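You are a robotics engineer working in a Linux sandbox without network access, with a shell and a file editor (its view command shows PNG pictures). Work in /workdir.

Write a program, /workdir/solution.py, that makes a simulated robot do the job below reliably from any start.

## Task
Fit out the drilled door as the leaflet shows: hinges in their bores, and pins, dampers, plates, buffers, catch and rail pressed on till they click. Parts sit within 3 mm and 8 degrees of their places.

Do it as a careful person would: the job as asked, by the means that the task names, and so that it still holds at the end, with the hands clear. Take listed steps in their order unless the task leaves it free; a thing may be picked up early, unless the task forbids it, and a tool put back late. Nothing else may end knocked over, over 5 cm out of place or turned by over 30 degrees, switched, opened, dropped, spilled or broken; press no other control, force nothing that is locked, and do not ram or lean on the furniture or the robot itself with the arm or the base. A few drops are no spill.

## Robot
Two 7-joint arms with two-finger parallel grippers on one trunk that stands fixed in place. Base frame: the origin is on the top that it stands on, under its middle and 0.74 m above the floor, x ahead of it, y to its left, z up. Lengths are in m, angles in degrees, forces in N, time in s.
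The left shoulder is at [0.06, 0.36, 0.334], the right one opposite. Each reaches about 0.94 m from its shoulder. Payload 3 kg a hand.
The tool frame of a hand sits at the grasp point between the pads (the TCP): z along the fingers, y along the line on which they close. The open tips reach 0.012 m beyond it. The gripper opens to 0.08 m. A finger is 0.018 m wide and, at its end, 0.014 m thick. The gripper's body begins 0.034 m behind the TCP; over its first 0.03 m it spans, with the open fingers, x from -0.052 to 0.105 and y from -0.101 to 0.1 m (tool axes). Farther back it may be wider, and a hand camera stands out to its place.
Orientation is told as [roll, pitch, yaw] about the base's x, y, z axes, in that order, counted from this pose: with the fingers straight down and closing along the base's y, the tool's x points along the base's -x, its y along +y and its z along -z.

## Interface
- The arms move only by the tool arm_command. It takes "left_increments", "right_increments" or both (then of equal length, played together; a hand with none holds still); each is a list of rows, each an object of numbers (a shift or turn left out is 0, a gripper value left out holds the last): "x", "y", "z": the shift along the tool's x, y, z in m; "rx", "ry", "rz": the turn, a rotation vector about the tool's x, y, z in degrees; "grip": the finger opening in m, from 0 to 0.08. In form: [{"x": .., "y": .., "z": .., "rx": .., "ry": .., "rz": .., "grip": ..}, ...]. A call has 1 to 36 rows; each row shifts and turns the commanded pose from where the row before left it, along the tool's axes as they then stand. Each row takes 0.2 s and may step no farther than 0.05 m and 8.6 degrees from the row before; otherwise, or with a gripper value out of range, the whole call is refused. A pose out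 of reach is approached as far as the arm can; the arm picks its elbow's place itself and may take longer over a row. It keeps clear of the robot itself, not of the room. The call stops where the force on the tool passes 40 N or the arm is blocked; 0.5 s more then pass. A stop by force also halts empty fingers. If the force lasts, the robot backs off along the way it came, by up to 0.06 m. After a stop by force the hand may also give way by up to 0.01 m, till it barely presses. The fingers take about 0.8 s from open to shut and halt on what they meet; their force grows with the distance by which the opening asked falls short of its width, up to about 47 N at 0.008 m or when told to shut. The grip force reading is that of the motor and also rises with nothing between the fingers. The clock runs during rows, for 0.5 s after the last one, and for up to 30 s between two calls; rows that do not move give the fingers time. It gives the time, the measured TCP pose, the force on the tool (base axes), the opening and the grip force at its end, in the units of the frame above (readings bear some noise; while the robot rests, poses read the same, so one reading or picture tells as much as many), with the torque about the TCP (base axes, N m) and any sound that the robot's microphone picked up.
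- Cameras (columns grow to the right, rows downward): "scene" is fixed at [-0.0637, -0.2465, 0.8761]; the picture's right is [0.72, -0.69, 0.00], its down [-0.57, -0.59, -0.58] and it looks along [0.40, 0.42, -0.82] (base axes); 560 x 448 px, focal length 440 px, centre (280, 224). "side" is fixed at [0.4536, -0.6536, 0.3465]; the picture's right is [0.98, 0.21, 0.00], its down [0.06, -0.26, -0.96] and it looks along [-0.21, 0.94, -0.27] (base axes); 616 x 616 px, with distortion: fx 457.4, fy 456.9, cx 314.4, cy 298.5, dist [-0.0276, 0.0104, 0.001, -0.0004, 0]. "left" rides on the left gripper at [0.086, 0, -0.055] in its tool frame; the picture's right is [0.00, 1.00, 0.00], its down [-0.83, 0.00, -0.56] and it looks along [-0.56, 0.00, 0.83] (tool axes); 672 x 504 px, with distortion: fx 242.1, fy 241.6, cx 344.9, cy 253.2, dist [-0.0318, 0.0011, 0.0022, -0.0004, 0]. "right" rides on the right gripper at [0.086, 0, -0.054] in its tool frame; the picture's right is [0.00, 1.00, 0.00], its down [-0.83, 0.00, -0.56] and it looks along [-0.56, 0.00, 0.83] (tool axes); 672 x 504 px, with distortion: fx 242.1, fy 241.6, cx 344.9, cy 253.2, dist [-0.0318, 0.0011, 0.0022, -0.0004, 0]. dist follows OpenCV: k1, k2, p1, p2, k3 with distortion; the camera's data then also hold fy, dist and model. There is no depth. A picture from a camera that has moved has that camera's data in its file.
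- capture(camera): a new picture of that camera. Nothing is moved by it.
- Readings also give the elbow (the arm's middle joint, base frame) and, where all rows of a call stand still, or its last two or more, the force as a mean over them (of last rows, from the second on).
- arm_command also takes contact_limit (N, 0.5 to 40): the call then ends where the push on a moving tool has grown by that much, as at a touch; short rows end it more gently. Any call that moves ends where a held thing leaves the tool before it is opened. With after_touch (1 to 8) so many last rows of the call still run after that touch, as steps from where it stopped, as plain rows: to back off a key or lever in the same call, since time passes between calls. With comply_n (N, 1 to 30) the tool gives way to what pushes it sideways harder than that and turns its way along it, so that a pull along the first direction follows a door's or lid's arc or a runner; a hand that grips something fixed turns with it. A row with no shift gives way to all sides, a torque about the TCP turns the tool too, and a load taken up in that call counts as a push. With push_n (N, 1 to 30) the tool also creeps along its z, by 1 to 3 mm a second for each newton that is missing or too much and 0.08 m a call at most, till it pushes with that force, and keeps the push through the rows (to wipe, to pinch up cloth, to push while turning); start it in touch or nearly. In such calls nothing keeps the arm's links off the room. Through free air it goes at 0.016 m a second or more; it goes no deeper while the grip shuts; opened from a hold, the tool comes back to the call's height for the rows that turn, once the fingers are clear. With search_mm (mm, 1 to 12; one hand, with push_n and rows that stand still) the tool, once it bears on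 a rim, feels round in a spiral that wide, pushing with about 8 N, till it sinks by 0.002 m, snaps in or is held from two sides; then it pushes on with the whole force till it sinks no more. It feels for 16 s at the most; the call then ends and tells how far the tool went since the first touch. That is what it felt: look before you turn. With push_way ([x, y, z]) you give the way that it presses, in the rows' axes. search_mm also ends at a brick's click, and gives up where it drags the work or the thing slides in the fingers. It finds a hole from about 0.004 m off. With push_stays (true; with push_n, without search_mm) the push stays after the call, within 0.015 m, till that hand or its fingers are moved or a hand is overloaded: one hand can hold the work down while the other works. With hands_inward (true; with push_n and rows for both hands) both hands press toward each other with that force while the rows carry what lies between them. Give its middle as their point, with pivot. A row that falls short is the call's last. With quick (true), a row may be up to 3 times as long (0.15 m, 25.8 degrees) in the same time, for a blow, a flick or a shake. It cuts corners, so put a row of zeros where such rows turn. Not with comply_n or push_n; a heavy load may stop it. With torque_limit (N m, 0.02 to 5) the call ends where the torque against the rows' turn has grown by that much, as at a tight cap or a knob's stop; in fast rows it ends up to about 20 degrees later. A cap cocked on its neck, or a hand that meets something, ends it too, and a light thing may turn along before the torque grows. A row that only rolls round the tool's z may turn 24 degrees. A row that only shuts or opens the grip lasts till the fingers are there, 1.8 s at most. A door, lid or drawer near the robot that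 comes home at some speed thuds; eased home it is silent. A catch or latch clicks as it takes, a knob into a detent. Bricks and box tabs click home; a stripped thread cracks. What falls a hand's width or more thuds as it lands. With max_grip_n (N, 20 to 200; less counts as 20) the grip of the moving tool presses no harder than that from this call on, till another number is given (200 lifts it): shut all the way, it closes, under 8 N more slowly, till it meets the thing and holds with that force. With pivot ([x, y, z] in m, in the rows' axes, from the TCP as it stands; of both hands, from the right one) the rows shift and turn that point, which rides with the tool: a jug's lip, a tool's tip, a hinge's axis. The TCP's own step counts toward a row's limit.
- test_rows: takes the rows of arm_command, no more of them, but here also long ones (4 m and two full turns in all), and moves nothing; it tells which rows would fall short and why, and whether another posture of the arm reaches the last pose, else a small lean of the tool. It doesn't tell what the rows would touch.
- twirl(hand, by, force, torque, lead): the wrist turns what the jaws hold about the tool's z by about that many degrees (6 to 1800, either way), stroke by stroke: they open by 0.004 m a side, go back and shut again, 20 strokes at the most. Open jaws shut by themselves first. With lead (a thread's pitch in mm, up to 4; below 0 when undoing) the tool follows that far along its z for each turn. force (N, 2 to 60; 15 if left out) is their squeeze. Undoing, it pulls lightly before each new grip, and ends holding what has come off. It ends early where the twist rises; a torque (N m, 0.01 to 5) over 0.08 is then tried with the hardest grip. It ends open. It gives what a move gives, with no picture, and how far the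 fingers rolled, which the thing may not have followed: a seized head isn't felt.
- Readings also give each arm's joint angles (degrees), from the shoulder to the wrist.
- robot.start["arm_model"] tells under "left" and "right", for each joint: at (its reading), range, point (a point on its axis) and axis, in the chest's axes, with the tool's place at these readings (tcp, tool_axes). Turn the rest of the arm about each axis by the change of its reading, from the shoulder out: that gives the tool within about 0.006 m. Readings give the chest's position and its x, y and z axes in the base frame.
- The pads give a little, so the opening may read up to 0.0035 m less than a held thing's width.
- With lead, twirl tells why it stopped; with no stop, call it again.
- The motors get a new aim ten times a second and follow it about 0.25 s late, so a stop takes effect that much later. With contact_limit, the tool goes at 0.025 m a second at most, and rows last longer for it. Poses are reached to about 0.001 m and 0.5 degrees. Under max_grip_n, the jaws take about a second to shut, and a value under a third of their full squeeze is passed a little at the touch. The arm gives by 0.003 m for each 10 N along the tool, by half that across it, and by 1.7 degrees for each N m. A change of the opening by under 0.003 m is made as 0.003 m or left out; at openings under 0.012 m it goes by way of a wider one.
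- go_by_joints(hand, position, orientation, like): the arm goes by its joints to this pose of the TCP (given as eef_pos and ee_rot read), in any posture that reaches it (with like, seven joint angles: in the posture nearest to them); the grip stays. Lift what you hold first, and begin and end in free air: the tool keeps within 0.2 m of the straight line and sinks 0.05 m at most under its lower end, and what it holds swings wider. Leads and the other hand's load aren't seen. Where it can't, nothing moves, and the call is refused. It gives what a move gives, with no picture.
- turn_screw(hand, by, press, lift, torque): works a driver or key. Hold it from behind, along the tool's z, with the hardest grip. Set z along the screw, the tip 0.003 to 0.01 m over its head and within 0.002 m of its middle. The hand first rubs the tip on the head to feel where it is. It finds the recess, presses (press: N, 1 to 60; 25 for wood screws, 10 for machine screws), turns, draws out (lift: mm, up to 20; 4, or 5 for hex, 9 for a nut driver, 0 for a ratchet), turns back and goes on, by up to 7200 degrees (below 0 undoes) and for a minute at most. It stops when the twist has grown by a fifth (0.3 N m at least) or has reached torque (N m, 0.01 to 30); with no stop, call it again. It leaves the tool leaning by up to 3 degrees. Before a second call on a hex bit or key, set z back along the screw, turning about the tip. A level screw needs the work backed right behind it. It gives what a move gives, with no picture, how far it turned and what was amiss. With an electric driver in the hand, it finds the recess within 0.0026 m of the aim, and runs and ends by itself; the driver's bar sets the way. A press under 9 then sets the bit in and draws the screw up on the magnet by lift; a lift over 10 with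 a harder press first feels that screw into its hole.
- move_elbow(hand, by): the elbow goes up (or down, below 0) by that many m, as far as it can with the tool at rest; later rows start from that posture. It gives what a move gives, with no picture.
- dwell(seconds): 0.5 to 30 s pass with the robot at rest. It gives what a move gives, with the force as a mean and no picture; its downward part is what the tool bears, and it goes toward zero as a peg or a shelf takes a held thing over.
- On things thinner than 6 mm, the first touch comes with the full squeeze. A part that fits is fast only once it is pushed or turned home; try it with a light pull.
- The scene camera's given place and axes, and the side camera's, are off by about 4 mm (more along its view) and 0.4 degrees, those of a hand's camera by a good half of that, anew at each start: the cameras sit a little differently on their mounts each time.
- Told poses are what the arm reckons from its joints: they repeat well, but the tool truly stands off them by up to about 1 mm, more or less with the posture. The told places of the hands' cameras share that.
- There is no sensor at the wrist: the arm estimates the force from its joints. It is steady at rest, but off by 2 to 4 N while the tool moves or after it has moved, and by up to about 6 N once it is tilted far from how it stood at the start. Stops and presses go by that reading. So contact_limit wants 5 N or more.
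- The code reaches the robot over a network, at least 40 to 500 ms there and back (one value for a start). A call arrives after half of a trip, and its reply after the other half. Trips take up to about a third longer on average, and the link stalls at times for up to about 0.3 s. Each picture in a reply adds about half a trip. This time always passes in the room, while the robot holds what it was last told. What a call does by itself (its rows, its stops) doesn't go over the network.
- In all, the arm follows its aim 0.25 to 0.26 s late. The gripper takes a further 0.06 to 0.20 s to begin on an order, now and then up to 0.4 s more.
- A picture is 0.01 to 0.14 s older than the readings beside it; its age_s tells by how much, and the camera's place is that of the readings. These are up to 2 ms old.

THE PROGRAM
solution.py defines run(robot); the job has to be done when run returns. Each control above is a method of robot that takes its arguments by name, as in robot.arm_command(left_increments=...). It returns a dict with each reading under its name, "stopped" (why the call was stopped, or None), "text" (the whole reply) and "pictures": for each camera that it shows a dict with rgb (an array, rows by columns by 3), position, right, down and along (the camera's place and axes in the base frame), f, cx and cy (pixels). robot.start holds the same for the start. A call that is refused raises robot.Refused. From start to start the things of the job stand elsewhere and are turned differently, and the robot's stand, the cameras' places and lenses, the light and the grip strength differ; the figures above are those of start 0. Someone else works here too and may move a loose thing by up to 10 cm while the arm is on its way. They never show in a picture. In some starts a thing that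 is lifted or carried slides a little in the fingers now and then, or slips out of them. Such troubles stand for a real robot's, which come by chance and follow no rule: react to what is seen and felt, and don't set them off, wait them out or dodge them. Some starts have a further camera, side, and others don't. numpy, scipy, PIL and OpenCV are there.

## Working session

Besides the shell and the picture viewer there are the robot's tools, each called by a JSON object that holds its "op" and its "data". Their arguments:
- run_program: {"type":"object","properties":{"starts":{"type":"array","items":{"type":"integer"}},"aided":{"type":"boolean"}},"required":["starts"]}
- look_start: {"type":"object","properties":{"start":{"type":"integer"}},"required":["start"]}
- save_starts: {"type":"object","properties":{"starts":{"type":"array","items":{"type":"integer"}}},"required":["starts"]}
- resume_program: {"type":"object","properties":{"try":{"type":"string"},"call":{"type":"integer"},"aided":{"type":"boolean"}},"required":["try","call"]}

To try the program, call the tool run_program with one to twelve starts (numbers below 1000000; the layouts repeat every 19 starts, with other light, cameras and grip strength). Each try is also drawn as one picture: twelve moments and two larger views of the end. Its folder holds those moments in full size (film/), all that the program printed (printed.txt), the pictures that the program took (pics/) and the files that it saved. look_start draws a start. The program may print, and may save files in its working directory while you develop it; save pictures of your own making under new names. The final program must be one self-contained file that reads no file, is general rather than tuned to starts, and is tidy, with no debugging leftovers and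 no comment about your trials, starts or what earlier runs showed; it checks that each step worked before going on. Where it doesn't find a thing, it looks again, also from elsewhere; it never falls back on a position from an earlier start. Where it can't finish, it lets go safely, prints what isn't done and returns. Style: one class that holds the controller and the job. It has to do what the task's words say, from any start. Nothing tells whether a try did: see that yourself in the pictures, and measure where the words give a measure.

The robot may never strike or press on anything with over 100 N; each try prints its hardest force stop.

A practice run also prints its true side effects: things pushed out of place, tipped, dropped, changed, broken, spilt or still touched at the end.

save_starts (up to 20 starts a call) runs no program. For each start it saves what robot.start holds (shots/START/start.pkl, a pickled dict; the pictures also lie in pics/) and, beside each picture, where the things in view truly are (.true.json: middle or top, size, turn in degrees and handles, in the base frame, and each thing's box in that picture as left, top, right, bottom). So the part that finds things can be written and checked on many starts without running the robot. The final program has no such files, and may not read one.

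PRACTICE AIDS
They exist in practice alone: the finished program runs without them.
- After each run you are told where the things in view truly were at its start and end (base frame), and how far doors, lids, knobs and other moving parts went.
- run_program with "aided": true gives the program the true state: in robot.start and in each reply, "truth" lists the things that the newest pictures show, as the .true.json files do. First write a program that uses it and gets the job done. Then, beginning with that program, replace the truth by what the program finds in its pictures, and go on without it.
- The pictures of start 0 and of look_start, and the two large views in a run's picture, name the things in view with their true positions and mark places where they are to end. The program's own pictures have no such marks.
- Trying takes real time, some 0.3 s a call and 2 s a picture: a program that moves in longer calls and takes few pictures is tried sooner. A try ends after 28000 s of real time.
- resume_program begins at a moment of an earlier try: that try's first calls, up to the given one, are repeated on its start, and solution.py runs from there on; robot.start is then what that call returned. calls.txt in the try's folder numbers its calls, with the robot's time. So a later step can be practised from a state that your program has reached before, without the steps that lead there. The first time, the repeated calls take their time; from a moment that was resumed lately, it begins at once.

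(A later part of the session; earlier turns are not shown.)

```bash
cd /workdir/dev; sed -n 481,960p src/d_ctl.py
```

```text
        partner = arm_solids(self.other(arm), self.other(arm).parked)[0]
        found = Record(cost=np.full((len(poses), len(grasps)), np.inf), joints=np.zeros((len(poses), len(grasps), 7)))
        found.joints.reshape(-1, 7)[alive] = joints
        found.cost.flat[alive] = (grasps["cost"][which] + (tilt(tools) / 35) ** 2 + crowding(gap, least, 1.5) + strain
                                  + crowding(snug, least, 1) / 2 + self.random.uniform(0, self.snags, len(alive))
                                  + crowding(clearance(arm_solids(arm, joints)[1], [*obstacles, *partner], 40.0), 5, 10))
        best = found.cost.argmin(0), np.arange(len(grasps))
        return Record(cost=found.cost[best], poses=poses[best[0]], joints=found.joints[best])

    def target(self, seat):
        return self.door.pose @ seat.pose

    def fitting_costs(self, arm, part, seat):
        """How hard it is to fit the part with each of its grasps."""
        form = part.shape
        cost, fitting = np.full(len(form.grasps), np.inf), form.grasps["use"] == FITTING
        cost[fitting] = self.ways(arm, self.target(seat) @ form.symmetry, form.grasps[fitting], part,
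                                  form.travel + HOVER).cost
        return cost

    def meeting(self, giver, part, grasp, onward):
        """How to pass a part held by this grasp to the other hand, given the onward costs of that hand's grasps."""
        form, taker, draw = part.shape, self.other(giver), self.random.integers
        choices = np.repeat(np.argsort(onward)[:80], len(form.symmetry))
        choices = self.random.permutation(choices[np.isfinite(onward[choices])])[:500]
        takes = form.grasps[choices]
        takes["pose"] = form.symmetry[draw(len(form.symmetry), size=len(takes))] @ takes["pose"]
        hands = hands_of(takes, 4)
        giving = place(grasp["pose"], hand_solids(grasp["width"]))
        leaving = place(grasp["pose"] @ shift([0 * Z, -15 * Z]), hand_solids(grasp["width"] + SPREAD)).reshape(-1, 4, 4)
        gap = np.minimum(clearance(place(takes["pose"] @ at(z=-15), hands), giving, 8.0),
                         clearance(place(takes["pose"], hands), [*giving, *leaving], 8.0))
        cost = onward[choices] + crowding(gap, 1.2, 2)
        if not np.isfinite(cost).any():
            return Record(cost=np.inf)
        k = self.random.choice(np.argsort(cost)[:min(25, np.isfinite(cost).sum())], 4000)
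        spots = self.random.uniform([230, -120, 110], [400, 120, 220], (4000, 3))
        poses = shift(spots) @ turn(Rotation.random(4000, self.random).as_rotvec(degrees=True))
        gives, gets = poses @ grasp["pose"], poses @ takes["pose"][k]
        cost = (cost[k] + (tilt(gives) / 70) ** 2 + (tilt(gets) / 70) ** 2 + spots[:, 2] / 200
                + giver.side * (gives[:, 1, 2] - gets[:, 1, 2]) + 1.5)
        i = np.argsort(cost)[:400]
        (give_joints, give_strain), (get_joints, get_strain) = (
            best_postures(arm, tools[i], arm.joints, pull=0) for arm, tools in ((giver, gives), (taker, gets)))
        cost, plans = cost[i] + give_strain + get_strain, [Record(cost=np.inf)]
        for j in np.argsort(cost)[:min(40, np.isfinite(cost).sum())]:
            limbs = [np.concatenate(arm_solids(arm, joints[j])[:2]) for arm, joints in ((giver, give_joints), (taker, get_joints))]
            palms = [place(tools[i[j]], PALM) for tools in (gives, gets)]
            gap = min(clearance(limbs[0], [*limbs[1], *palms[1]], 60.0), clearance(limbs[1], palms[0], 60.0),
                      clearance(np.concatenate([limbs[0][3:], limbs[1][3:], *palms]), self.scenery(part), 60.0),
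                      clearance(np.concatenate(palms), self.unknown, 60.0) + 25)
            plans.append(Record(cost=cost[j] + crowding(gap, 20, 15), pose=poses[i[j]], grasp=takes[k[i[j]]],
                                give_joints=give_joints[j], get_joints=get_joints[j]))
        return min(plans, key=lambda plan: plan.cost)

    def drags(self, part):
        """Plans to draw a part under the fingertips to where there is more room round it."""
        edges, solids = put(part.pose, part.shape.edges[:, :3]), place(part.pose, part.shape.solids)
        top = edges[edges[:, 2] > edges[:, 2].max() - 1].mean(0)
        yaw, pitch, roll, x, y = self.random.uniform(-1, 1, (5, 8000)) * np.c_[[180, 25, 12, 6, 9]]
        tools = shift(top + Z) @ turn(Z, yaw) @ DOWN @ turn(Y, pitch) @ turn(X, roll) @ shift(np.c_[x, y, 0 * x - 12])
        tips = listed(inv(part.pose) @ tools, 0, 0, (x / 6) ** 2 + (y / 9) ** 2)
        hands = place(tools, hand_solids(0))
        tips = tips[np.argsort(tips["cost"] + crowding(clearance(hands, self.scenery(part), 7.0), 0.4, 2))[:200]]
        pulls = put(turn(Z, np.arange(0, 360, 10)), np.outer([25, 45, 70], X)).reshape(-1, 3)
        trails = place(shift(np.linspace(pulls / 5, pulls, 6, axis=1) + 3 * Z), solids)
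        below = floor(top[None], self.supports())
        free = (clearance(trails, self.scenery(part)).min(1) > 0) & (floor(top + pulls, self.supports()) == below)
        leeway = (clearance(trails[:, -1], self.fixed[1:], 120.0) / 3 - norm(pulls, axis=1) / 20
                  + clearance(trails[:, -1], [s for s in self.scenery(part) if s[2, 3] + s[3, 2] > below + 1], 25.0))
        plans = []
        for arm in self.arms:
            start = self.ways(arm, part.pose[None], tips, part, 30)
            for rank, i in enumerate(np.argsort(-leeway - 1000 * free)[:min(5, free.sum())]):
                cost = np.max([start.cost] + [self.ways(arm, shift([pulls[i] * share]) @ part.pose, tips, part, 30).cost
                                              for share in (0.5, 1)], 0)
                j = cost.argmin()
                plans.append(Record(cost=cost[j] + 22 + rank / 2 - 3 * part.tries, arm=arm, grasp=tips[j], use=DRAGGING,
                                    joints=start.joints[j], pull=pulls[i]))
        return plans

    def plan(self, part, seat):
        """Which arm takes a loose part and how: to fit it, to pass it on, or to bring it into the open."""
        form, plans = part.shape, []
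        onward = {arm.name: self.fitting_costs(arm, part, seat) for arm in self.arms}

        def picks(arm, poses, grasps):
            ways = self.ways(arm, poses, grasps, part, 60)
            grasps = grasps.copy()
            grasps["pose"] = inv(part.pose) @ ways.poses @ grasps["pose"]
            return ways.cost, grasps, ways.joints

        def consider(i, use, rest):
            plans.append(Record(cost=cost[i] + rest, arm=arm, grasp=grasps[i], use=use, joints=joints[i]))

        for arm in self.arms:
            cost, grasps, joints = picks(arm, part.pose @ form.symmetry, form.grasps)
            direct = (cost + onward[arm.name]).argmin()
            consider(direct, FITTING, onward[arm.name][direct])
            consider(cost.argmin(), MOVING, 17 + 10 * part.moves)
            left, theirs = cost.copy(), onward[self.other(arm).name]
            left[grasps["use"] == FITTING] += 2
            for _ in range(8):
                i = left.argmin()
                if left[i] + theirs.min() + 5 < min(plan.cost for plan in plans):
                    consider(i, PASSING, 2 + self.meeting(arm, part, grasps[i], theirs).cost)
                left += 2 * (norm(form.grasps["pose"] - form.grasps["pose"][i], axis=(1, 2)) < 8)
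                left[i] = np.inf
        if min(plan.cost for plan in plans) > 20:
            tight = tight_grasps(form, part.pose, self.scenery(part), self.random)
            for arm in self.arms if len(tight) else ():
                cost, grasps, joints = picks(arm, part.pose[None], tight)
                consider(cost.argmin(), MOVING, 18 + 10 * part.moves)
        if min(plan.cost for plan in plans) > 28 - 3 * part.tries:
            plans += self.drags(part)
        self.log("plans", form.name, [(p.arm.name[0], "MPFD"[p.use], round(float(p.cost), 1)) for p in plans if p.cost < 99])
        best = min(plans, key=lambda plan: plan.cost)
        if not np.isfinite(best.cost):
            raise Setback("no way to take the %s" % form.name)
        return best

    # ------------------------------------------------------------ handling

    def held(self, arm):
        """The grasp by which the arm holds its load now."""
        grasp = np.array([arm.grasp])
        grasp["pose"] = inv(arm.load.pose) @ arm.pose
        return grasp

    def approach(self, arm, part, grasp, joints):
        """Brings the open fingers to a part, after a last look at it; gives by what pose they miss it."""
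        hold = grasp["pose"]
        self.grip(arm, grasp["opening"])
        self.go_to(arm, part.pose @ hold @ at(z=-STAND_OFF), joints)
        before = centre(part)
        view = without(self.capture(arm), self.things(part), self.scenery())
        seen = self.refit(part, [view], (0.5, 0.5, 0.3, 0.3, 0.3, 1), (3, 2, 1.5, 1, 0.8))
        if not seen or norm(centre(part) - before) > 3.5:
            raise Setback("the %s has been moved" % part.shape.name)
        self.steer(arm, part.pose @ hold @ at(z=-14))
        self.glide(arm, part.pose @ hold @ at(z=0 if grasp["width"] else 5), step=2, contact_limit=6)
        self.log("reached", (inv(part.pose @ hold) @ arm.pose)[:3, 3], turn_vector(inv(part.pose @ hold) @ arm.pose))
        return inv(part.pose @ hold) @ arm.pose

    def take(self, arm, part, grasp, joints):
        """Closes the fingers on a part."""
        miss = self.approach(arm, part, grasp, joints)
        if norm(miss[:3, 3]) < 3.5:
            self.grip(arm, 0)
        error = arm.opening - grasp["width"] + 0.5
        if error > 2 or error < (0.4 * -grasp["width"] - 2 if grasp["use"] == MOVING else -2):
            self.withdraw(arm, grasp["opening"])
            raise Setback("the fingers do not close on the %s" % part.shape.name)
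        part.pose = arm.pose @ inv(grasp["pose"] @ shift(miss[:3, 3] * [1, 0, 1]) @ turn(turn_vector(miss) * Y))
        arm.load, arm.grasp = part, grasp

    def withdraw(self, arm, opening=None):
        """Lets go and backs off."""
        arm.load = None
        self.grip(arm, opening or arm.opening + SPREAD + 0.5)
        self.glide(arm, arm.pose @ at(z=-STAND_OFF), step=12)

    def drag(self, arm, part, plan):
        """Draws a part along under the shut fingertips."""
        self.approach(arm, part, plan.grasp, plan.joints)
        self.glide(arm, shift(plan.pull - 1.5 * Z) @ arm.pose, step=4, contact_limit=15)
        self.glide(arm, arm.pose @ at(z=-STAND_OFF), step=8)
        part.pose = shift(plan.pull / 2) @ part.pose
        self.lose(part)

    def choose(self, form):
        """The most promising loose part of a kind: well seen, not hemmed in, or in the way on the door."""
        loose = [part for part in self.parts if part.shape is form and not part.seat]

        def promise(part):
            near = [norm(centre(one) - centre(part)) for one in loose]
            doubts = sum(norm((centre(part) - spot)[:2]) < 15 for spot in self.doubts)
            on_door = (abs(put(inv(self.door.pose), centre(part)))[:2] < [110, 180]).all()
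            return min(part.rating / form.radius, 3) - part.tries - doubts - np.exp(-np.divide(near, 25)).sum() + 2 * on_door

        return max(loose, key=promise, default=None)

    def fetch(self, seat):
        """Picks up a part for the seat."""
        part = self.choose(seat.shape)
        if not part or part.tries > 3:
            self.survey_table()
            raise Setback("no %s within reach" % seat.shape.name)
        try:
            self.inspect(part)
            self.compare(part)
            if part.shape is not seat.shape:
                raise Setback("that is no %s" % seat.shape.name)
            plan = self.plan(part, seat)
            self.park(self.other(plan.arm))
            if plan.use == DRAGGING:
                return self.drag(plan.arm, part, plan)
            self.take(plan.arm, part, plan.grasp, plan.joints)
        except Setback:
            part.tries += 1
            raise
        part.next = plan.use
        self.glide(plan.arm, at(z=max(30, seat.shape.travel + 8)) @ plan.arm.pose, step=5)

    def place_load(self, arm, views, leeway):
        """Finds how the load sits between the pads; tells whether the views show it there."""
        part, form, screens = arm.load, arm.load.shape, self.scenery(arm.load)
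        pivot, angles = shift(put(arm.pose, 5 * Z)), np.arange(-24, 25, 6)
        poses = pivot @ turn(arm.pose[:3, 1], angles) @ inv(pivot) @ part.pose
        shifts = grid(9, 9, 1.5).reshape(-1, 3) @ arm.pose[:3, [0, 2, 1]].T
        scores = sweep(form, poses, shifts, views, screens, 1.5) - 0.15 * abs(angles)[:, None] - 0.5 * norm(shifts, axis=1)
        i, j = np.unravel_index(scores.argmax(), scores.shape)
        fits = [fit(form, pose, views, screens, leeway, pinch=arm.pose)[0]
                for pose in (part.pose, shift(shifts[j]) @ poses[i], part.pose @ form.flip)]
        ratings = np.array([rating(form, pose, views, screens) for pose in fits]) - [0, 4, 12 + 100 * (form is PLATE)]
        self.log("load", form.name, len(views), ratings, shifts[j], angles[i], (fits[ratings.argmax()] - part.pose)[:3, 3], turn_vector(fits[ratings.argmax()] @ inv(part.pose)))
        if ratings.max() > 0.6 * form.radius:
            part.pose = fits[ratings.argmax()]
        return ratings.max() > 0.6 * form.radius

    def sight_load(self, arm):
        """Finds the load by the camera of the hand that holds it."""
        view = without(self.capture(arm), self.things(arm.load), self.scenery())
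        return self.place_load(arm, [view], (0.5, 0.2, 0.5, 0.5, 2, 0.5))

    def sight_load_across(self, arm):
        """Finds the load by the camera of the other hand."""
        viewer = self.other(arm)
        self.spread(viewer)
        if not self.place_load(arm, self.close_views(viewer, arm.load, 2), (2, 2, 2, 1.5, 2.5, 1.5)):
            raise Setback("the %s is not seen between the fingers" % arm.load.shape.name)

    def hand_over(self, giver, seat):
        """Passes the load to the other hand."""
        part, taker = giver.load, self.other(giver)
        self.sight_load(giver)
        onward = self.fitting_costs(taker, part, seat)
        plan = self.meeting(giver, part, self.held(giver)[0], onward)
        if not np.isfinite(plan.cost):
            raise Setback("the hands cannot meet")
        self.park(taker)
        self.go_to(giver, plan.pose @ inv(part.pose) @ giver.pose, plan.give_joints)
        self.sight_load_across(giver)
        hand = place(part.pose @ plan.grasp["pose"], hand_solids(plan.grasp["opening"]))
        if clearance(hand, place(giver.pose, hand_solids(giver.opening))) < 0:
            raise Setback("the %s has slid in the fingers" % part.shape.name)
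        self.take(taker, part, plan.grasp, plan.get_joints)
        part.next = FITTING
        self.withdraw(giver)

    def put_down(self, arm):
        """Lays the load on a free place of the door, where both hands can get at it."""
        part, form = arm.load, arm.load.shape
        self.park(self.other(arm))
        spots = put(self.door.pose, [[x, y, 0] for x in (25, -55) for y in (0, 30, -30, 110, -110)])
        free = clearance(place(shift(spots), [cylinder(form.radius, 1, 30)]), self.scenery(part, self.door, self.board), 40.0)
        spot = spots[(free - np.arange(len(spots)) + self.random.uniform(0, 5 * (part.moves + self.snags), len(spots))).argmax()]
        rests = [poses for poses in resting_poses(form, spot, self.supports()) if poses[0, 2, 3] > spot[2] - 1]
        way = self.ways(arm, at(z=1.5) @ combine(np.concatenate(rests), form.symmetry), self.held(arm), part, 40, -1.5)
        if not np.isfinite(way.cost[0]):
            raise Setback("no place to lay the %s" % form.name)
        goal = way.poses[0] @ inv(part.pose) @ arm.pose
        self.go_to(arm, at(z=14) @ goal, way.joints[0])
        self.glide(arm, at(z=-6) @ goal, step=1, contact_limit=5)
        part.moves, part.tries = part.moves + 1, 0
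        self.withdraw(arm)

    # ------------------------------------------------------------ fitting

    def push(self, arm, force):
        """Pushes straight down, easing off what presses sideways, till a click is heard or the tool sinks no more."""
        clicks, idle, ease = self.clicks, arm.force, 0 * Z
        for attempt in range(6):
            before = arm.pose[2, 3]
            rows = [dict(zip("xyz", (ease @ arm.pose[:3, :3] / 2000).tolist()))] * 2 + [{}] * 6
            self.command(arm, rows, push_n=force, push_way=(-arm.pose[2, :3]).tolist())
            ease = SIDEWAYS_GIVE * (arm.force - idle) * [1, 1, 0]
            if self.clicks > clicks or before - arm.pose[2, 3] < 1 and (norm(ease) < 0.7 or attempt > 1):
                return

    def sight_door(self, arm):
        """Corrects the door's pose for this posture of the arm; gives the view."""
        view = self.capture(arm)
        if not self.refit(self.door, [view], (3, 3, 1, 0.02, 0.02, 1)):
            self.door_in_doubt = True
            raise Setback("the door has been moved")
        return view

    def hold_over(self, arm, seat):
        """Brings the load precisely over its seat."""
        part, form = arm.load, seat.shape
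        self.park(self.other(arm))
        way = self.ways(arm, self.target(seat) @ form.symmetry, self.held(arm), part, form.travel + HOVER, -1)
        if not np.isfinite(way.cost[0]):
            part.next = PASSING
            raise Setback("the %s cannot be fitted as it is held" % form.name)
        turned = inv(self.target(seat)) @ way.poses[0]

        def above(height):
            return at(z=form.travel + height) @ self.target(seat) @ turned @ inv(part.pose) @ arm.pose

        self.go_above(arm, above(HOVER), way.joints[0])
        if form is RAIL or not self.sight_load(arm) or self.snags % 4 == 2:
            self.sight_load_across(arm)
            self.sight_load(arm)
            self.park(self.other(arm))
        if not np.isfinite(self.ways(arm, self.target(seat) @ turned[None], self.held(arm), part, HOVER, -2).cost[0]):
            raise Setback("the %s has slid in the fingers" % form.name)
        self.compare(part)
        self.go_near(arm, above(HOVER), way.joints[0])
        if not self.refit(part, [self.sight_door(arm)], (0.3, 0.1, 0.3, 0.3, 1, 0.3), (2, 1.5, 1, 0.8), arm.pose):
            self.sight_load(arm)
        self.compare(part)
        self.steer(arm, above(5))

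    def insert(self, arm, seat):
        """Sets the load on its seat, pushes it in and lets go."""
        part, form = arm.load, seat.shape
        self.hold_over(arm, seat)
        clicks = self.clicks

        def height():
            return (part.pose - self.target(seat))[2, 3]

        def outside():
            return height() > form.travel - 3.5 and self.clicks == clicks

        self.glide(arm, shift((self.target(seat) - part.pose)[:3, 3] - 2 * Z) @ arm.pose, step=2, contact_limit=8)
        self.log("height", height(), "of", form.travel)
        if outside() and form.shaft:
            self.push(arm, 14)
        if outside():
            self.command(arm, [{}] * 3, push_n=12, search_mm=4, push_way=(-arm.pose[2, :3]).tolist())
            self.log("searched", height(), (part.pose - self.target(seat))[:2, 3])
        if not outside() and self.clicks == clicks and (form is not HINGE or height() > 1.5):
            self.push(arm, 12 if form is HINGE else 26)
        self.log("pushed", height(), (part.pose - self.target(seat))[:2, 3], self.clicks - clicks)
        if height() > (2.5 if form is HINGE else form.travel - 5) and self.clicks == clicks:
            self.lift(arm, form.travel + HOVER - height())
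            self.door_in_doubt = True
            raise Setback("the %s does not go in" % form.name)
        self.withdraw(arm)
        part.seat, seat.part, part.pose = seat, part, self.target(seat)
        seat.done = form is HINGE or self.clicks > clicks
        self.sight_door(arm)
        self.compare(part)
        self.log("SEATED", form.name, seat.done)

    def press(self, seat):
        """Presses a part that sits on its seat with the fingertips till it clicks."""
        part, form = seat.part, seat.shape
        ways = [self.ways(arm, part.pose @ form.symmetry, form.presses, part, 30, pull=0.015) for arm in self.arms]
        arm, way = min(zip(self.arms, ways), key=lambda pair: pair[1].cost.min())
        i, clicks = way.cost.argmin(), self.clicks
        if not np.isfinite(way.cost[i]):
            raise Setback("no way to press the %s" % form.name)
        relative = inv(part.pose) @ way.poses[i] @ form.presses["pose"][i]
        self.park(self.other(arm))
        self.grip(arm, form.presses["opening"][i])
        self.go_near(arm, at(z=max(form.travel, 20) + 5) @ part.pose @ relative, way.joints[i])
        self.sight_door(arm)
        home = part.pose @ relative
        self.steer(arm, at(z=max(form.travel, 12) + 2) @ home)
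        missing = self.glide(arm, at(z=-6) @ home, step=2, contact_limit=7) and self.clicks == clicks
        for force in 18, 30:
            if not missing and self.clicks == clicks:
                self.push(arm, force)
        if not missing and self.clicks == clicks:
            self.glide(arm, at(z=-8) @ arm.pose, step=1)
        height = (arm.pose - home)[2, 3]
        self.lift(arm, max(form.travel, 30))
        self.log("PRESSED", form.name, height, self.clicks - clicks, missing)
        seat.done = self.clicks > clicks
        if missing:
            self.lose(part)
        elif not seat.done:
            self.review(seat, height)
        if not seat.done:
            raise Setback("the %s does not click" % form.name)

    def review(self, seat, height):
        """Looks at a part that does not click at this height; unless it sits as it should, it counts as loose again."""
        part, home = seat.part, self.target(seat)
        part.pose = at(z=max(height, 0)) @ home
        reading = self.examine(part)
        _, form, pose = reading or (0, part.shape, part.pose)
        error = inv(home) @ pose
        if form is PLATE and height < 3:
            pose = pose @ form.flip
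        elif form is seat.shape and error[2, 2] > 0.9 and norm(error[:2, 3]) < 4:
            part.pose = home
            return
        part.shape, part.pose = form, pose
        self.unseat(part)

    # ------------------------------------------------------------ the job

    def holder(self):
        return next((arm for arm in self.arms if arm.load), None)

    def advance(self, seat):
        """Does the next thing that brings a part home to the seat."""
        arm = self.holder()
        if self.door_in_doubt:
            self.find_door(arm or self.handiest(centre(self.door)))
        elif self.mislaid and not arm:
            self.look_round()
        else:
            if seat.part:
                self.press(seat)
            elif not arm:
                self.fetch(seat)
            elif arm.load.shape is not seat.shape:
                self.put_down(arm)
            elif arm.load.next == FITTING:
                self.insert(arm, seat)
            elif arm.load.next == PASSING:
                self.hand_over(arm, seat)
            else:
                self.put_down(arm)
            self.snags = 0

    def fill_seats(self):
        """Works on the seats in their order, and changes the approach when setbacks recur."""
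        while seat := next((seat for seat in self.seats if not seat.done), None):
            seat.steps += 1
            if seat.steps > 45 or self.snags > 15:
                raise Setback("the %s cannot be brought home" % seat.shape.name)
            try:
                self.advance(seat)
            except Setback as reason:
                self.snags += 1
                self.log("SETBACK", reason)
                if self.holder() and self.snags % 4 == 0:
                    part = self.holder().load
                    part.next = PASSING if part.next == MOVING else MOVING
            self.checkpoint()

    def persist(self, action, *arguments):
        for tries_left in 2, 1, 0:
            try:
                return action(*arguments)
            except Setback:
                if not tries_left:
                    raise

    def let_go(self, arm):
        """Lays down what the hand still holds, or at least lowers it till it bears."""
        try:
            self.persist(self.put_down, arm)
        except Setback:
            if arm.load:
                self.glide(arm, at(z=-min(arm.pose[2, 3], 170)) @ arm.pose, step=5, contact_limit=6)
                self.withdraw(arm)

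    def run(self):
        try:
            self.persist(self.find_workplace)
            for arm in self.arms:
                self.persist(self.calibrate, arm)
            self.persist(self.survey_table)
            self.checkpoint()
            self.fill_seats()
        except (Setback, self.robot.Refused) as reason:
            print("Stopped:", reason)
        self.finish()

    def finish(self):
        for action, arm in product((self.let_go, self.park), self.arms):
            try:
                if arm.load or action == self.park:
                    self.persist(action, arm)
            except (Setback, self.robot.Refused) as reason:
                print("While clearing the hands:", reason)
        missing = [seat.shape.name for seat in self.seats if not seat.done]
        print("Not fitted: " + ", ".join(missing) if missing else "The door is fitted out.")


def run(robot):
    DoorFitter(robot).run()
```

```bash
cd /workdir/dev; cat job.py devkit.py ev.sh lg.sh build.py | head -220; ls ../runs/017_start0 | head -20
```

```text
from dv import *
import traceback
def main(robot,ck=None,order=None,pre=None):
    try:
        if not ck:
            c=Dev(Spy(robot))
            if order: c.seats=[c.seats[i] for i in order]
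            if pre: pre(c)
            return c.run()
        c=Dev.resume(Spy(robot),'/workdir/runs/'+ck); c.note(robot.start)
        if pre: pre(c)
        try:
            if order: c.seats=[c.seats[i] for i in order]+[s for i,s in enumerate(c.seats) if i not in order and s.done]
            c.fill_seats()
        except Setback as e: print('Stopped',e)
        c.finish()
    except Exception: traceback.print_exc(file=sys.stdout)
"""dev only: logging robot proxy"""
import sys,time,pickle,json,os; sys.path.insert(0,'/workdir/dev/src')
import numpy as np
np.set_printoptions(precision=1,suppress=True,linewidth=200)
class Spy:
    def __init__(s,robot):
        s._r=robot; s.start=robot.start; s.Refused=robot.Refused; s.f=open('log.txt','w'); s.t0=time.time(); s.n=0; s.npic=0; s.truth=robot.start.get('truth'); s.last=robot.start
    def log(s,*a):
        print(*[round(x,2) if isinstance(x,float) else x for x in a],file=s.f,flush=True)
    def __getattr__(s,name):
        fn=getattr(s._r,name)
        def call(**kw):
            s.n+=1
            try: r=fn(**kw)
            except s.Refused as e:
                s.n-=1; s.log('#-',name,'REFUSED',e,{k:(np.round(v,3).tolist() if isinstance(v,list) and not isinstance(v[0],dict) else v) for k,v in kw.items()}); raise
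            if 'truth' in r: s.truth=r['truth']
            if name=='capture':
                s.npic+=1; return r
            if name=='test_rows':
                s.log('#%d'%s.n,name,r['text']); return r
            s.last=r
            h=kw.get('hand') or ('right' if 'right_increments' in kw else 'left')
            rows=kw.get(h+'_increments',[])
            d=np.array([sum(w.get(k,0) for w in rows)*1000 for k in 'xyz'])
            opt={k:(np.round(v,2).tolist() if k=='push_way' else v) for k,v in kw.items() if k not in ('hand','position','orientation','like',h+'_increments')}
            extra=[l for l in r['text'].split('\n') if not l.startswith(('left_','right_','chest','time','left j','right j'))]
            extra=' | '.join(extra).replace("the force on the tool changed by as much as was asked; the commanded pose now lies on the row's line, as far along as the tool got",'TOUCH')
            p=np.array(r[h+'_eef_pos'])*1000
            if name=='go_by_joints': what='J err %s dq %.0f'%(p-np.array(kw['position'])*1000,abs(np.array(kw['like'])-r[h+'_joint angles']).max())
            else: what='%s x%d %s %s'%(d,len(rows),[round(w['grip']*1000,1) for w in rows if 'grip' in w][:1] or '',opt or '')
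            s.log('#%d t%.0f w%.0f'%(s.n,r['time'],time.time()-s.t0),h[0].upper(),what,'->',p,np.round(r[h+'_ee_rot'],1),'F',np.array(r[h+'_contact_force']),'gap %.1f'%(r[h+'_finger_gap']*1000),'q',np.round(r[h+'_joint angles']).astype(int).tolist(),extra)
            return r
        return call
#!/bin/bash
# ev.sh RUN: event overview
awk '/^#[0-9]/{n=$1;t=$2} /SETBACK|SEATED|PRESSED|pushed|searched|height|REFUSED|hinge off|plans/{print n,t,$0}' /workdir/runs/$1/log.txt | sed -e 's/  */ /g' -e 's/np.float64//g' -e 's/it found no way there.*like.://' -e "s/plans \([a-z]*\) .*/plan \1/" | awk '{if($3=="height"||$3=="pushed"||$3=="searched"||$3=="plan"){$1="";$2=""; printf "%s;",$0} else print $0}' | sed 's/  */ /g' | cut -c1-${W:-200}
#!/bin/bash
# lg.sh run [from call] [to call]: compact log
awk -v a=${2:-0} -v b=${3:-99999} '/^#[0-9]/{n=substr($1,2)+0} n>=a&&n<=b' /workdir/runs/$1*/log.txt | sed -e "s,stops so far[^|]*,," -e 's/ q \[[^]]*\]//' -e 's/np.float64//g' -e 's/  */ /g' -e 's/\[ /[/g' -e 's/head pan, tilt: \[[^]]*\]//' -e 's/stopped in row/row/' -e 's/ w[0-9]* / /' -e "s/'contact_limit'/cl/" | cut -c1-${W:-190}
"""concatenate the source into one self-contained file: build.py OUT"""
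import re,sys
out=[]
for name in ('a_geo','b_things','c_vis','d_ctl'):
    s=open(f'/workdir/dev/src/{name}.py').read()
    s=re.sub(r'^from \w+ import \*\n+','',s,flags=re.M)
    s=re.sub(r'^ *self\.(log|compare|checkpoint)\(.*\)\n','',s,flags=re.M)
    out.append(s.strip('\n'))
s='\n\n\n'.join(out)+'\n'
compile(s,'solution.py','exec')
open(sys.argv[1],'w').write(s)
print(len(s.splitlines()),'lines; longest',max(map(len,s.splitlines())))
calls.txt
ck0073.pkl
ck0089.pkl
ck0090.pkl
ck0100.pkl
ck0119.pkl
ck0137.pkl
ck0149.pkl
ck0172.pkl
ck0192.pkl
ck0205.pkl
ck0227.pkl
ck0235.pkl
ck0256.pkl
ck0277.pkl
ck0294.pkl
ck0315.pkl
ck0327.pkl
ck0350.pkl
ck0362.pkl
```

```bash
cd /workdir/dev; ./ev.sh 017_start0 | cut -c1-170 | head -90
```

```text
 plan hinge;#90 t237 SETBACK the hinge has slipped away
 plan hinge; height 0.52 of 12; pushed 0.52 [0.9 0.5] 0;#148 t340 SEATED hinge True
 plan hinge; height -0.95 of 12; pushed -0.95 [-0.1 0. ] 0;#204 t441 SEATED hinge True
 plan pin; plan pin; height 8.82 of 12; pushed 0.75 [-0.2 0.3] 1;#293 t607 SEATED pin True
 plan pin; height 7.77 of 12; pushed 4.11 [1.8 2.5] 0;#326 t674 SEATED pin False
#338 t692 PRESSED pin 3.87 0 False
#349 t711 SETBACK the pin does not click
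#362 t735 PRESSED pin 0.21 1 False
 plan pin; plan pin;#436 t876 SETBACK the pin has slipped away
 plan pin; height 5.64 of 12; pushed 0.99 [ 0.3 -0.4] 1;#499 t1000 SEATED pin True
 plan pin; plan pin; height 11.76 of 12; searched 3.84 [ 0.3 -1.2]; pushed -0.44 [ 0.2 -1.5] 1;#592 t1180 SEATED pin True
 plan damper; height 32.58 of 48; pushed 0.07 [-0.4 -0. ] 1;#627 t1245 SEATED damper True
 plan damper; height 29.41 of 48; pushed 3.27 [ 0.3 -1.1] 1;#659 t1301 SEATED damper True
 plan plate;#685 t1346 #- go_by_joints REFUSED [-21.918, -1.82, 32.901, 158.759, 95.634, -3.709, -103.95]}
#685 t1346 #- go_by_joints REFUSED [-40.709, -14.047, 53.41, 162.115, 109.006, -1.047, -118.95]}
#685 t1346 #- go_by_joints REFUSED [-20.605, -5.131, 25.809, 158.283, 103.86, 0.319, -94.95]}
#685 t1346 SETBACK no free way for the left arm
#687 t1352 #- go_by_joints REFUSED [-13.991, -13.769, 1.933, 164.96, 68.64, 2.505, -61.0]}
#687 t1352 #- go_by_joints REFUSED [-15.685, -13.082, 15.705, 164.129, 62.73, 17.526, -65.9]}
#687 t1352 #- go_by_joints REFUSED [-16.688, -8.519, 6.43, 157.889, 66.964, 10.199, -77.9]}
#687 t1352 SETBACK no free way for the left arm
#688 t1354 #- go_by_joints REFUSED [-1.489, -13.426, -1.974, 155.337, 91.794, -3.269, -97.333]}
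#688 t1354 #- go_by_joints REFUSED [-4.31, -17.354, -15.232, 160.191, 84.306, 1.248, -95.75]}
#689 t1357 #- go_by_joints REFUSED [5.578, -12.684, -10.462, 166.168, 44.827, -6.912, -37.0]}
#689 t1357 SETBACK no free way for the left arm
#690 t1359 #- go_by_joints REFUSED [13.844, -13.96, -17.641, 148.603, 84.727, -3.336, -89.4]}
#690 t1359 #- go_by_joints REFUSED [21.113, -19.143, -27.717, 154.47, 75.461, -7.969, -92.8]}
 height 1.85 of 26; pushed -0.14 [1.2 0. ] 1;#702 t1380 SEATED plate True
 plan plate; height 1.88 of 26; pushed -0.3 [2.4 0.6] 1;#760 t1481 SEATED plate True
 plan buffer; plan buffer;#833 t1624 #- go_by_joints REFUSED [50.621, -0.721, -50.001, 161.057, -92.687, -7.198, -59.133]}
 height 7.68 of 9; searched -1.41 [-2.2 0.1]; pushed -1.41 [-2.2 0.1] 1;#846 t1645 SEATED buffer True
 plan buffer; height 7.58 of 9; pushed -1.01 [-0.7 0. ] 1;#907 t1759 SEATED buffer True
#942 t1837 SETBACK no catch within reach
 plan catch;#969 t1907 #- go_by_joints REFUSED [99.843, 19.046, -66.296, 136.083, -67.363, 7.769, -49.0]}
#969 t1907 #- go_by_joints REFUSED [84.912, 20.466, -30.796, 131.765, -56.103, 12.216, -35.2]}
#969 t1907 #- go_by_joints REFUSED [89.794, 13.87, -43.212, 138.165, -75.934, 12.997, -44.2]}
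#969 t1907 SETBACK no free way for the right arm
#970 t1910 #- go_by_joints REFUSED [118.815, 28.451, -75.528, 138.615, -77.538, -8.741, -14.0]}
#971 t1912 #- go_by_joints REFUSED [107.135, 34.065, -59.558, 127.329, -59.887, 3.988, 2.533]}
#971 t1912 #- go_by_joints REFUSED [108.142, 34.368, -67.273, 130.152, -61.729, 1.338, -17.85]}
#971 t1912 SETBACK no free way for the right arm
#973 t1916 #- go_by_joints REFUSED [88.673, 30.107, -34.615, 117.636, -48.477, 10.112, -12.05]}
#973 t1916 #- go_by_joints REFUSED [94.343, 33.115, -50.554, 115.061, -53.97, 4.721, -18.05]}
#973 t1916 #- go_by_joints REFUSED [82.72, 33.614, -39.932, 112.341, -71.561, 5.138, -15.05]}
#973 t1916 SETBACK no free way for the right arm
#974 t1919 #- go_by_joints REFUSED [97.733, 38.781, -54.237, 109.862, -74.878, -7.11, -20.067]}
 height 1.0 of 12; pushed 0.51 [-0.4 1.3] 0;#989 t1945 SEATED catch False
#1001 t1963 PRESSED catch -0.5 1 False
 plan rail; height 1.23 of 11; pushed -0.24 [-0.2 1.2] 1;#1044 t2043 SEATED rail True
```

```bash
cd /workdir/dev; W=220 ./lg.sh 017_start0 74 101; echo ......; W=220 ./lg.sh 017_start0 420 437
```

```text
#74 t206 R J err [-0.2 -0.1 0.2] dq 0 -> [515.6 -269.5 276.2] [7.7 13.8 115.9] F [-1.6 1.1 0. ] gap 80.1 
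#75 t209 R J err [-0.3 -0.1 -0.3] dq 1 -> [335.4 -635.4 380.9] [0.1 -0.1 -44.9] F [0.1 1.3 -0.3] gap 80.1 
#76 t211 L J err [-0.5 0.1 -0.5] dq 3 -> [357.1 521.8 118.8] [8.9 16.1 48.2] F [-0.6 1.1 2.5] gap 80.1 
 view 25 fetch/inspect/examine/close_views
#78 t216 L J err [0.1 0.1 -0.2] dq 6 -> [393.4 455.5 114.7] [-3.4 -15.4 -80.9] F [-2.5 0.8 1.7] gap 80.1 
 view 26 fetch/inspect/examine/close_views
#80 t218 L J err [-0.4 0.4 -0.5] dq 5 -> [368.9 418.9 124. ] [-18.8 -21.2 -160.6] F [0.2 0.3 0.3] gap 80.1 
 view 27 fetch/inspect/examine/close_views
 inspect hinge [(154, 'hinge', (1.0)), (149, 'hinge', (1.0)), (6, 'damper', (0.0)), (-1, 'damper', (0.0))] [326.2 445.6 44.1]
 TRUTH hinge [325. 445. 44.] yaw -90.0 tilt 0 mine-true [1.2 0.6 0.1] my tilt 0 yaw -90
 plans hinge [('l', 'F', 2.9), ('l', 'M', 18.5), ('r', 'F', 8.3), ('r', 'M', 21.4)]
#82 t223 L [0 0 0] x1 [23.0] -> [368.8 418.8 124. ] [-18.8 -21.2 -160.8] F [1. -1.3 -0.4] gap 23.1 
#83 t227 L J err [-0.8 0.3 0. ] dq 3 -> [353.6 446. 106.9] [0. 30. 0.1] F [0.2 -0.5 0.2] gap 23.1 
#84 t228 L [-2.9 -0.3 3.4] x1 -> [354.6 445.9 102.2] [0. 30. 0.] F [-0.7 -1.1 1.4] gap 23.1 
 view 28 fill_seats/fetch/take/approach
 refit hinge [-0.2 -0.1 0.2] [-0. -0. 0.3] 301.86 491.51
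#86 t230 L [0.7 -0.2 20.8] x2 -> [343.6 445.4 84.8] [0. 30. 0.6] F [0.1 0.7 1.9] gap 23.1 
#87 t232 L [-0.2 0.3 14.2] x8 {cl: 6} -> [336.9 445.3 72.1] [0. 30. 0.5] F [0.1 -1. 0.4] gap 23.1 
 reached [-0.4 -0.3 0.1] [-0. 0. -0.1]
#88 t234 L [0 0 0] x1 [0.0] -> [337.2 445.4 72.3] [0.1 30. 0.6] F [0.6 -0.5 1. ] gap 15.8 
#89 t236 L [15. 0. -26.] x7 -> [336.7 445.3 101.6] [0. 30. 0.5] F [-0.5 0.5 -1.5] gap 15.6 
 CHECKPOINT 89
#90 t237 L [26.6 0. -46. ] x3 -> [336.9 445.7 153.6] [0. 29.8 0.5] F [-0.7 0.8 0.7] gap 0.0 row 3 (left hand): the held thing left the tool; the commanded pose is now the measured one
 SETBACK the hinge has slipped away
 CHECKPOINT 90
#91 t239 L [0 0 0] x1 [80.0] -> [336.9 445.6 153.5] [0. 30. 0.5] F [-1.3 0.7 1.3] gap 80.1 
#92 t242 L J err [-0.9 0.2 0.1] dq 6 -> [372.6 518.1 162.4] [-15.5 38.5 40.1] F [-1.1 0.5 1.6] gap 80.1 
 view 29 fill_seats/look_round/survey
#94 t244 L J err [0. -0.2 -0.2] dq 4 -> [383. 373.4 154.3] [-6.4 38.3 -0.7] F [-0.1 2.3 -0.5] gap 80.1 
#95 t246 L J err [-0.5 0.9 -0.2] dq 4 -> [350.5 248.8 153.6] [2.1 40.1 -41.6] F [-0.1 0.2 0.9] gap 80.1 
 view 30 fill_seats/look_round/survey
#97 t250 L J err [-0.6 0.5 -0.6] dq 1 -> [252.2 623. 183.5] [-14.5 -21.8 -36.5] F [-1.8 -0.7 2.1] gap 80.1 
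 view 31 fill_seats/look_round/survey
#99 t253 L J err [0.5 -0.3 -0.8] dq 6 -> [452. 459.9 168.9] [-12.2 -17.4 -175.3] F [0.1 2.3 0.5] gap 80.1 
 view 32 fill_seats/look_round/survey
 refit board [-0. 0.8 0. ] [-0. 0. 0.] 4196.05 5721.92
 refit door [0. 0.6 0. ] [0. -0. 0.1] 3497.3 4666.02
 refit leaflet [1.7 3.7 0. ] [-0. 0. 0.4] 1658.99 5498.0
 found damper [434.1 322.4 20.6] 115.05
 found plate [237.1 440.3 20.9] 97.45
 found hinge [383.9 453.3 25.5] 85.96
 CHECKPOINT 100
#101 t266 L J err [-0.7 0.4 -0.3] dq 1 -> [385.6 459. 144.4] [-3.2 -15.6 -163.1] F [-0.9 0.5 0.9] gap 80.1 
......
#421 t848 L J err [0.3 0.1 -0.2] dq 3 -> [466.4 19. 294.1] [-14.8 29.6 15.7] F [-2.6 -0.5 0.4] gap 79.4 
#422 t849 L J err [0.2 -0.7 -0.2] dq 1 -> [443.9 52.5 212. ] [5.3 41.7 23.8] F [-3.1 -1. 0.9] gap 79.4 
 view 92 hand_over/sight_load_across/close_views
 load pin 2 [45. 41.2 9.6] [0.5 0.8 -1.2] 0 [0.7 1.1 -1.1] [0.9 -0.7 0.5]
#424 t852 L [0 0 0] x1 [19.0] -> [443.6 53. 212.3] [5.2 41.6 23.7] F [-2.2 -0.2 1.2] gap 19.4 
#425 t854 L J err [-0.1 -0.4 -0.3] dq 1 -> [411.5 79. 217.1] [-5.3 39.9 37.7] F [-1.4 0.6 0.7] gap 19.4 
#426 t856 L J err [-0.5 0.2 -0.5] dq 1 -> [359.7 113.3 208.2] [-13.2 51.2 55.6] F [-1.1 1.4 3.3] gap 19.4 
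 view 93 fill_seats/hand_over/take/approach
 refit pin [0.1 -0.3 -0.1] [0. -0. -0.] 51.16 97.92
#428 t857 L [0.3 -0.7 20.9] x2 -> [356. 97.6 196.3] [-12.5 50.5 56.1] F [-2.3 1.5 1.4] gap 19.4 
#429 t858 L [0.1 0.6 0.9] x1 -> [354.9 96.9 196.2] [-12.3 51. 56.2] F [-2.1 1.3 1.5] gap 19.4 
#430 t861 L [-0.5 -0.2 14.1] x8 {cl: 6} -> [351.7 85.7 186.6] [-13. 51.1 55.6] F [-0.7 0.7 1.6] gap 19.4 
 reached [0.1 -0.2 1. ] [0.1 0.2 0.1]
#431 t862 L [0 0 0] x1 [0.0] -> [351.5 86. 186.6] [-13. 51.1 55.6] F [-2.8 1.6 1.4] gap 11.0 
#432 t864 R [0 0 0] x1 [13.7] -> [340.1 59.5 183.7] [-9.9 -37.6 71.4] F [-1.5 0.6 0.4] gap 14.1 
#433 t865 R [-0. -0. -35.] x3 -> [327.6 41.3 211. ] [-9.9 -37.6 71.4] F [-1.6 0.5 0.6] gap 14.1 
 CHECKPOINT 433
#434 t868 R J err [-0.3 -0.2 -0.1] dq 1 -> [531.7 -308.7 277.5] [-0.5 -19.6 12. ] F [-1.4 2.2 -0.7] gap 14.1 
#435 t870 R J err [-0.9 -0.2 0.2] dq 0 -> [334.8 -635.5 381.4] [-0.1 -0.1 -44.9] F [-1.4 0.7 -1.1] gap 14.1 
#436 t876 L J err [0.6 -0.2 0.2] dq 1 -> [349. 82. 198.9] [-36.6 5.5 -24.2] F [0.7 3.1 2.9] gap 0.0 heard: thud | | stopped (left hand): the held thing left the tool; the commanded pose is now the measured one
 SETBACK the pin has slipped away
 CHECKPOINT 436
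#437 t878 L [0 0 0] x1 [80.0] -> [349. 82. 198.9] [-36.6 5.5 -24.2] F [0.7 3. 2.9] gap 80.1 
```

```bash
cd /workdir/dev; cat dv.py; grep -n "found" ../runs/017_start0/log.txt | cut -c1-100 | head -50
```

```text
"""dev subclass: logging and recording"""
from devkit import *
from d_ctl import *
import inspect as insp
NAMES={'cup hinge':HINGE,'hinge damper':DAMPER,'cross plate':PLATE,'locking pin':PIN,'door buffer':BUFFER,'catch button':CATCH,'glove rail':RAIL}
SH={f.name:f for f in SMALL_PARTS+(RAIL,BOARD,DOOR,LEAFLET)}
class Dev(DoorFitter):
    k=0; save=True
    def log(s,*a,dump=None):
        s.robot.log('   ',*[round(float(x),2) if isinstance(x,np.floating) else x for x in a])
        if dump and s.save: pickle.dump(dump,open('d%03d.pkl'%s.k,'wb'))
    def capture(s,arm):
        r=s.robot.capture(camera=arm.name); s.k+=1
        own=s.body(arm); own=own[norm(own[:,:3,3]-put(arm.pose,CAMERA[:3,3]),axis=1)>50]
        scr=np.concatenate([own,s.body(s.other(arm))])
        tag='/'.join(f.function for f in insp.stack(0)[5:0:-1] if f.function not in('run','<listcomp>','observe','<module>','_run_code','_run_module_as_main','fill','advance'))
        pic=dict(r['pictures'][arm.name])
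        if s.save:
            pickle.dump(dict(pic=pic,screens=scr,arm=arm.name,tag=tag,T=arm.pose,q=arm.joints,opening=arm.opening,truth=r.get('truth'),corr=arm.correction,
             things=[(t.shape.name,t.pose) for t in s.things()],load=arm.load and (arm.load.shape.name,arm.load.pose)),open('v%03d.pkl'%s.k,'wb'))
        s.robot.log('    view',s.k,tag)
        return make_view(pic,arm.correction,scr)
    def compare(s,part):
        T=[t for t in s.robot.truth or () if NAMES.get(t['name']) is part.shape]
        if T:
            t=min(T,key=lambda t:norm(np.array(t['centre'])*1000-centre(part)))
            s.log('TRUTH',part.shape.name,np.array(t['centre'])*1000,'yaw',t['yaw'],'tilt',t['tilt'],'mine-true',centre(part)-np.array(t['centre'])*1000,'my tilt %.0f yaw %.0f'%(180-tilt(part.pose),np.degrees(np.arctan2(part.pose[1,0],part.pose[0,0]))-90))

    def checkpoint(s):
        if not s.save: return
        d={k:v for k,v in vars(s).items() if k!='robot'}
        with open('ck%04d.pkl'%s.robot.n,'wb') as f: P(f).dump(d)
        s.robot.log('    CHECKPOINT',s.robot.n)
    @classmethod
    def resume(cls,robot,path):
        s=cls.__new__(cls); s.__dict__.update(U(open(path,'rb')).load()); s.robot=robot; robot.n=int(path[-8:-4]); return s
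class P(pickle.Pickler):
    def persistent_id(s,o): return o.name if isinstance(o,Record) and hasattr(o,'edges') else None
class U(pickle.Unpickler):
    def persistent_load(s,n): return SH[n]
62:    found rail [ 311.5 -120.2   39.5] 0
64:    found hinge [326.5 444.9  44.5] 166.35
65:    found damper [433.6 322.5  21. ] 120.83
66:    found damper [452.3 583.1  18.3] 106.98
67:    found plate [238.  439.9  21.3] 98.91
68:    found hinge [206.3 635.1  15.3] 83.81
69:    found plate [131.2 548.5   9.7] 69.1
91:    found rail [ 310.9 -120.8   39.5] 0
93:    found buffer [ 307.7 -150.    16.5] 50.86
94:    found pin [232.1 -90.5  15.3] 46.38
95:    found pin [287.9 -45.4  24.5] 41.98
96:    found buffer [491.5 -88.6   3.3] 33.75
97:    found pin [295.9 -93.5  15.2] 33.26
98:    found pin [341.1 -14.3  15.3] 31.11
138:    found damper [434.1 322.4  20.6] 115.05
139:    found plate [237.1 440.3  20.9] 97.45
140:    found hinge [383.9 453.3  25.5] 85.96
608:    found pin [335.5 221.   31.9] 44.26
609:    found pin [340.9 -12.7  15.4] 34.66
943:#- go_by_joints REFUSED it found no way there; nothing moved {'hand': 'left', 'position': [0.441
944:#- go_by_joints REFUSED it found no way there; nothing moved {'hand': 'left', 'position': [0.422
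945:#- go_by_joints REFUSED it found no way there; nothing moved {'hand': 'left', 'position': [0.441
950:#- go_by_joints REFUSED it found no way there; nothing moved {'hand': 'left', 'position': [0.425
951:#- go_by_joints REFUSED it found no way there; nothing moved {'hand': 'left', 'position': [0.443
952:#- go_by_joints REFUSED it found no way there; nothing moved {'hand': 'left', 'position': [0.475
956:#- go_by_joints REFUSED it found no way there; nothing moved {'hand': 'left', 'position': [0.484
957:#- go_by_joints REFUSED it found no way there; nothing moved {'hand': 'left', 'position': [0.428
959:#- go_by_joints REFUSED it found no way there; nothing moved {'hand': 'left', 'position': [0.467
963:#- go_by_joints REFUSED it found no way there; nothing moved {'hand': 'left', 'position': [0.538
964:#- go_by_joints REFUSED it found no way there; nothing moved {'hand': 'left', 'position': [0.507
1159:#- go_by_joints REFUSED it found no way there; nothing moved {'hand': 'left', 'position': [0.40
1310:    found rail [ 311.1 -120.6   39.5] 0
1312:    found catch [ 271.8 -171.4   20. ] 39.61
1347:#- go_by_joints REFUSED it found no way there; nothing moved {'hand': 'right', 'position': [0.5
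1348:#- go_by_joints REFUSED it found no way there; nothing moved {'hand': 'right', 'position': [0.3
1349:#- go_by_joints REFUSED it found no way there; nothing moved {'hand': 'right', 'position': [0.4
1353:#- go_by_joints REFUSED it found no way there; nothing moved {'hand': 'right', 'position': [0.4
1355:#- go_by_joints REFUSED it found no way there; nothing moved {'hand': 'right', 'position': [0.4
1356:#- go_by_joints REFUSED it found no way there; nothing moved {'hand': 'right', 'position': [0.4
1361:#- go_by_joints REFUSED it found no way there; nothing moved {'hand': 'right', 'position': [0.4
1362:#- go_by_joints REFUSED it found no way there; nothing moved {'hand': 'right', 'position': [0.5
1363:#- go_by_joints REFUSED it found no way there; nothing moved {'hand': 'right', 'position': [0.5
1367:#- go_by_joints REFUSED it found no way there; nothing moved {'hand': 'right', 'position': [0.4
```

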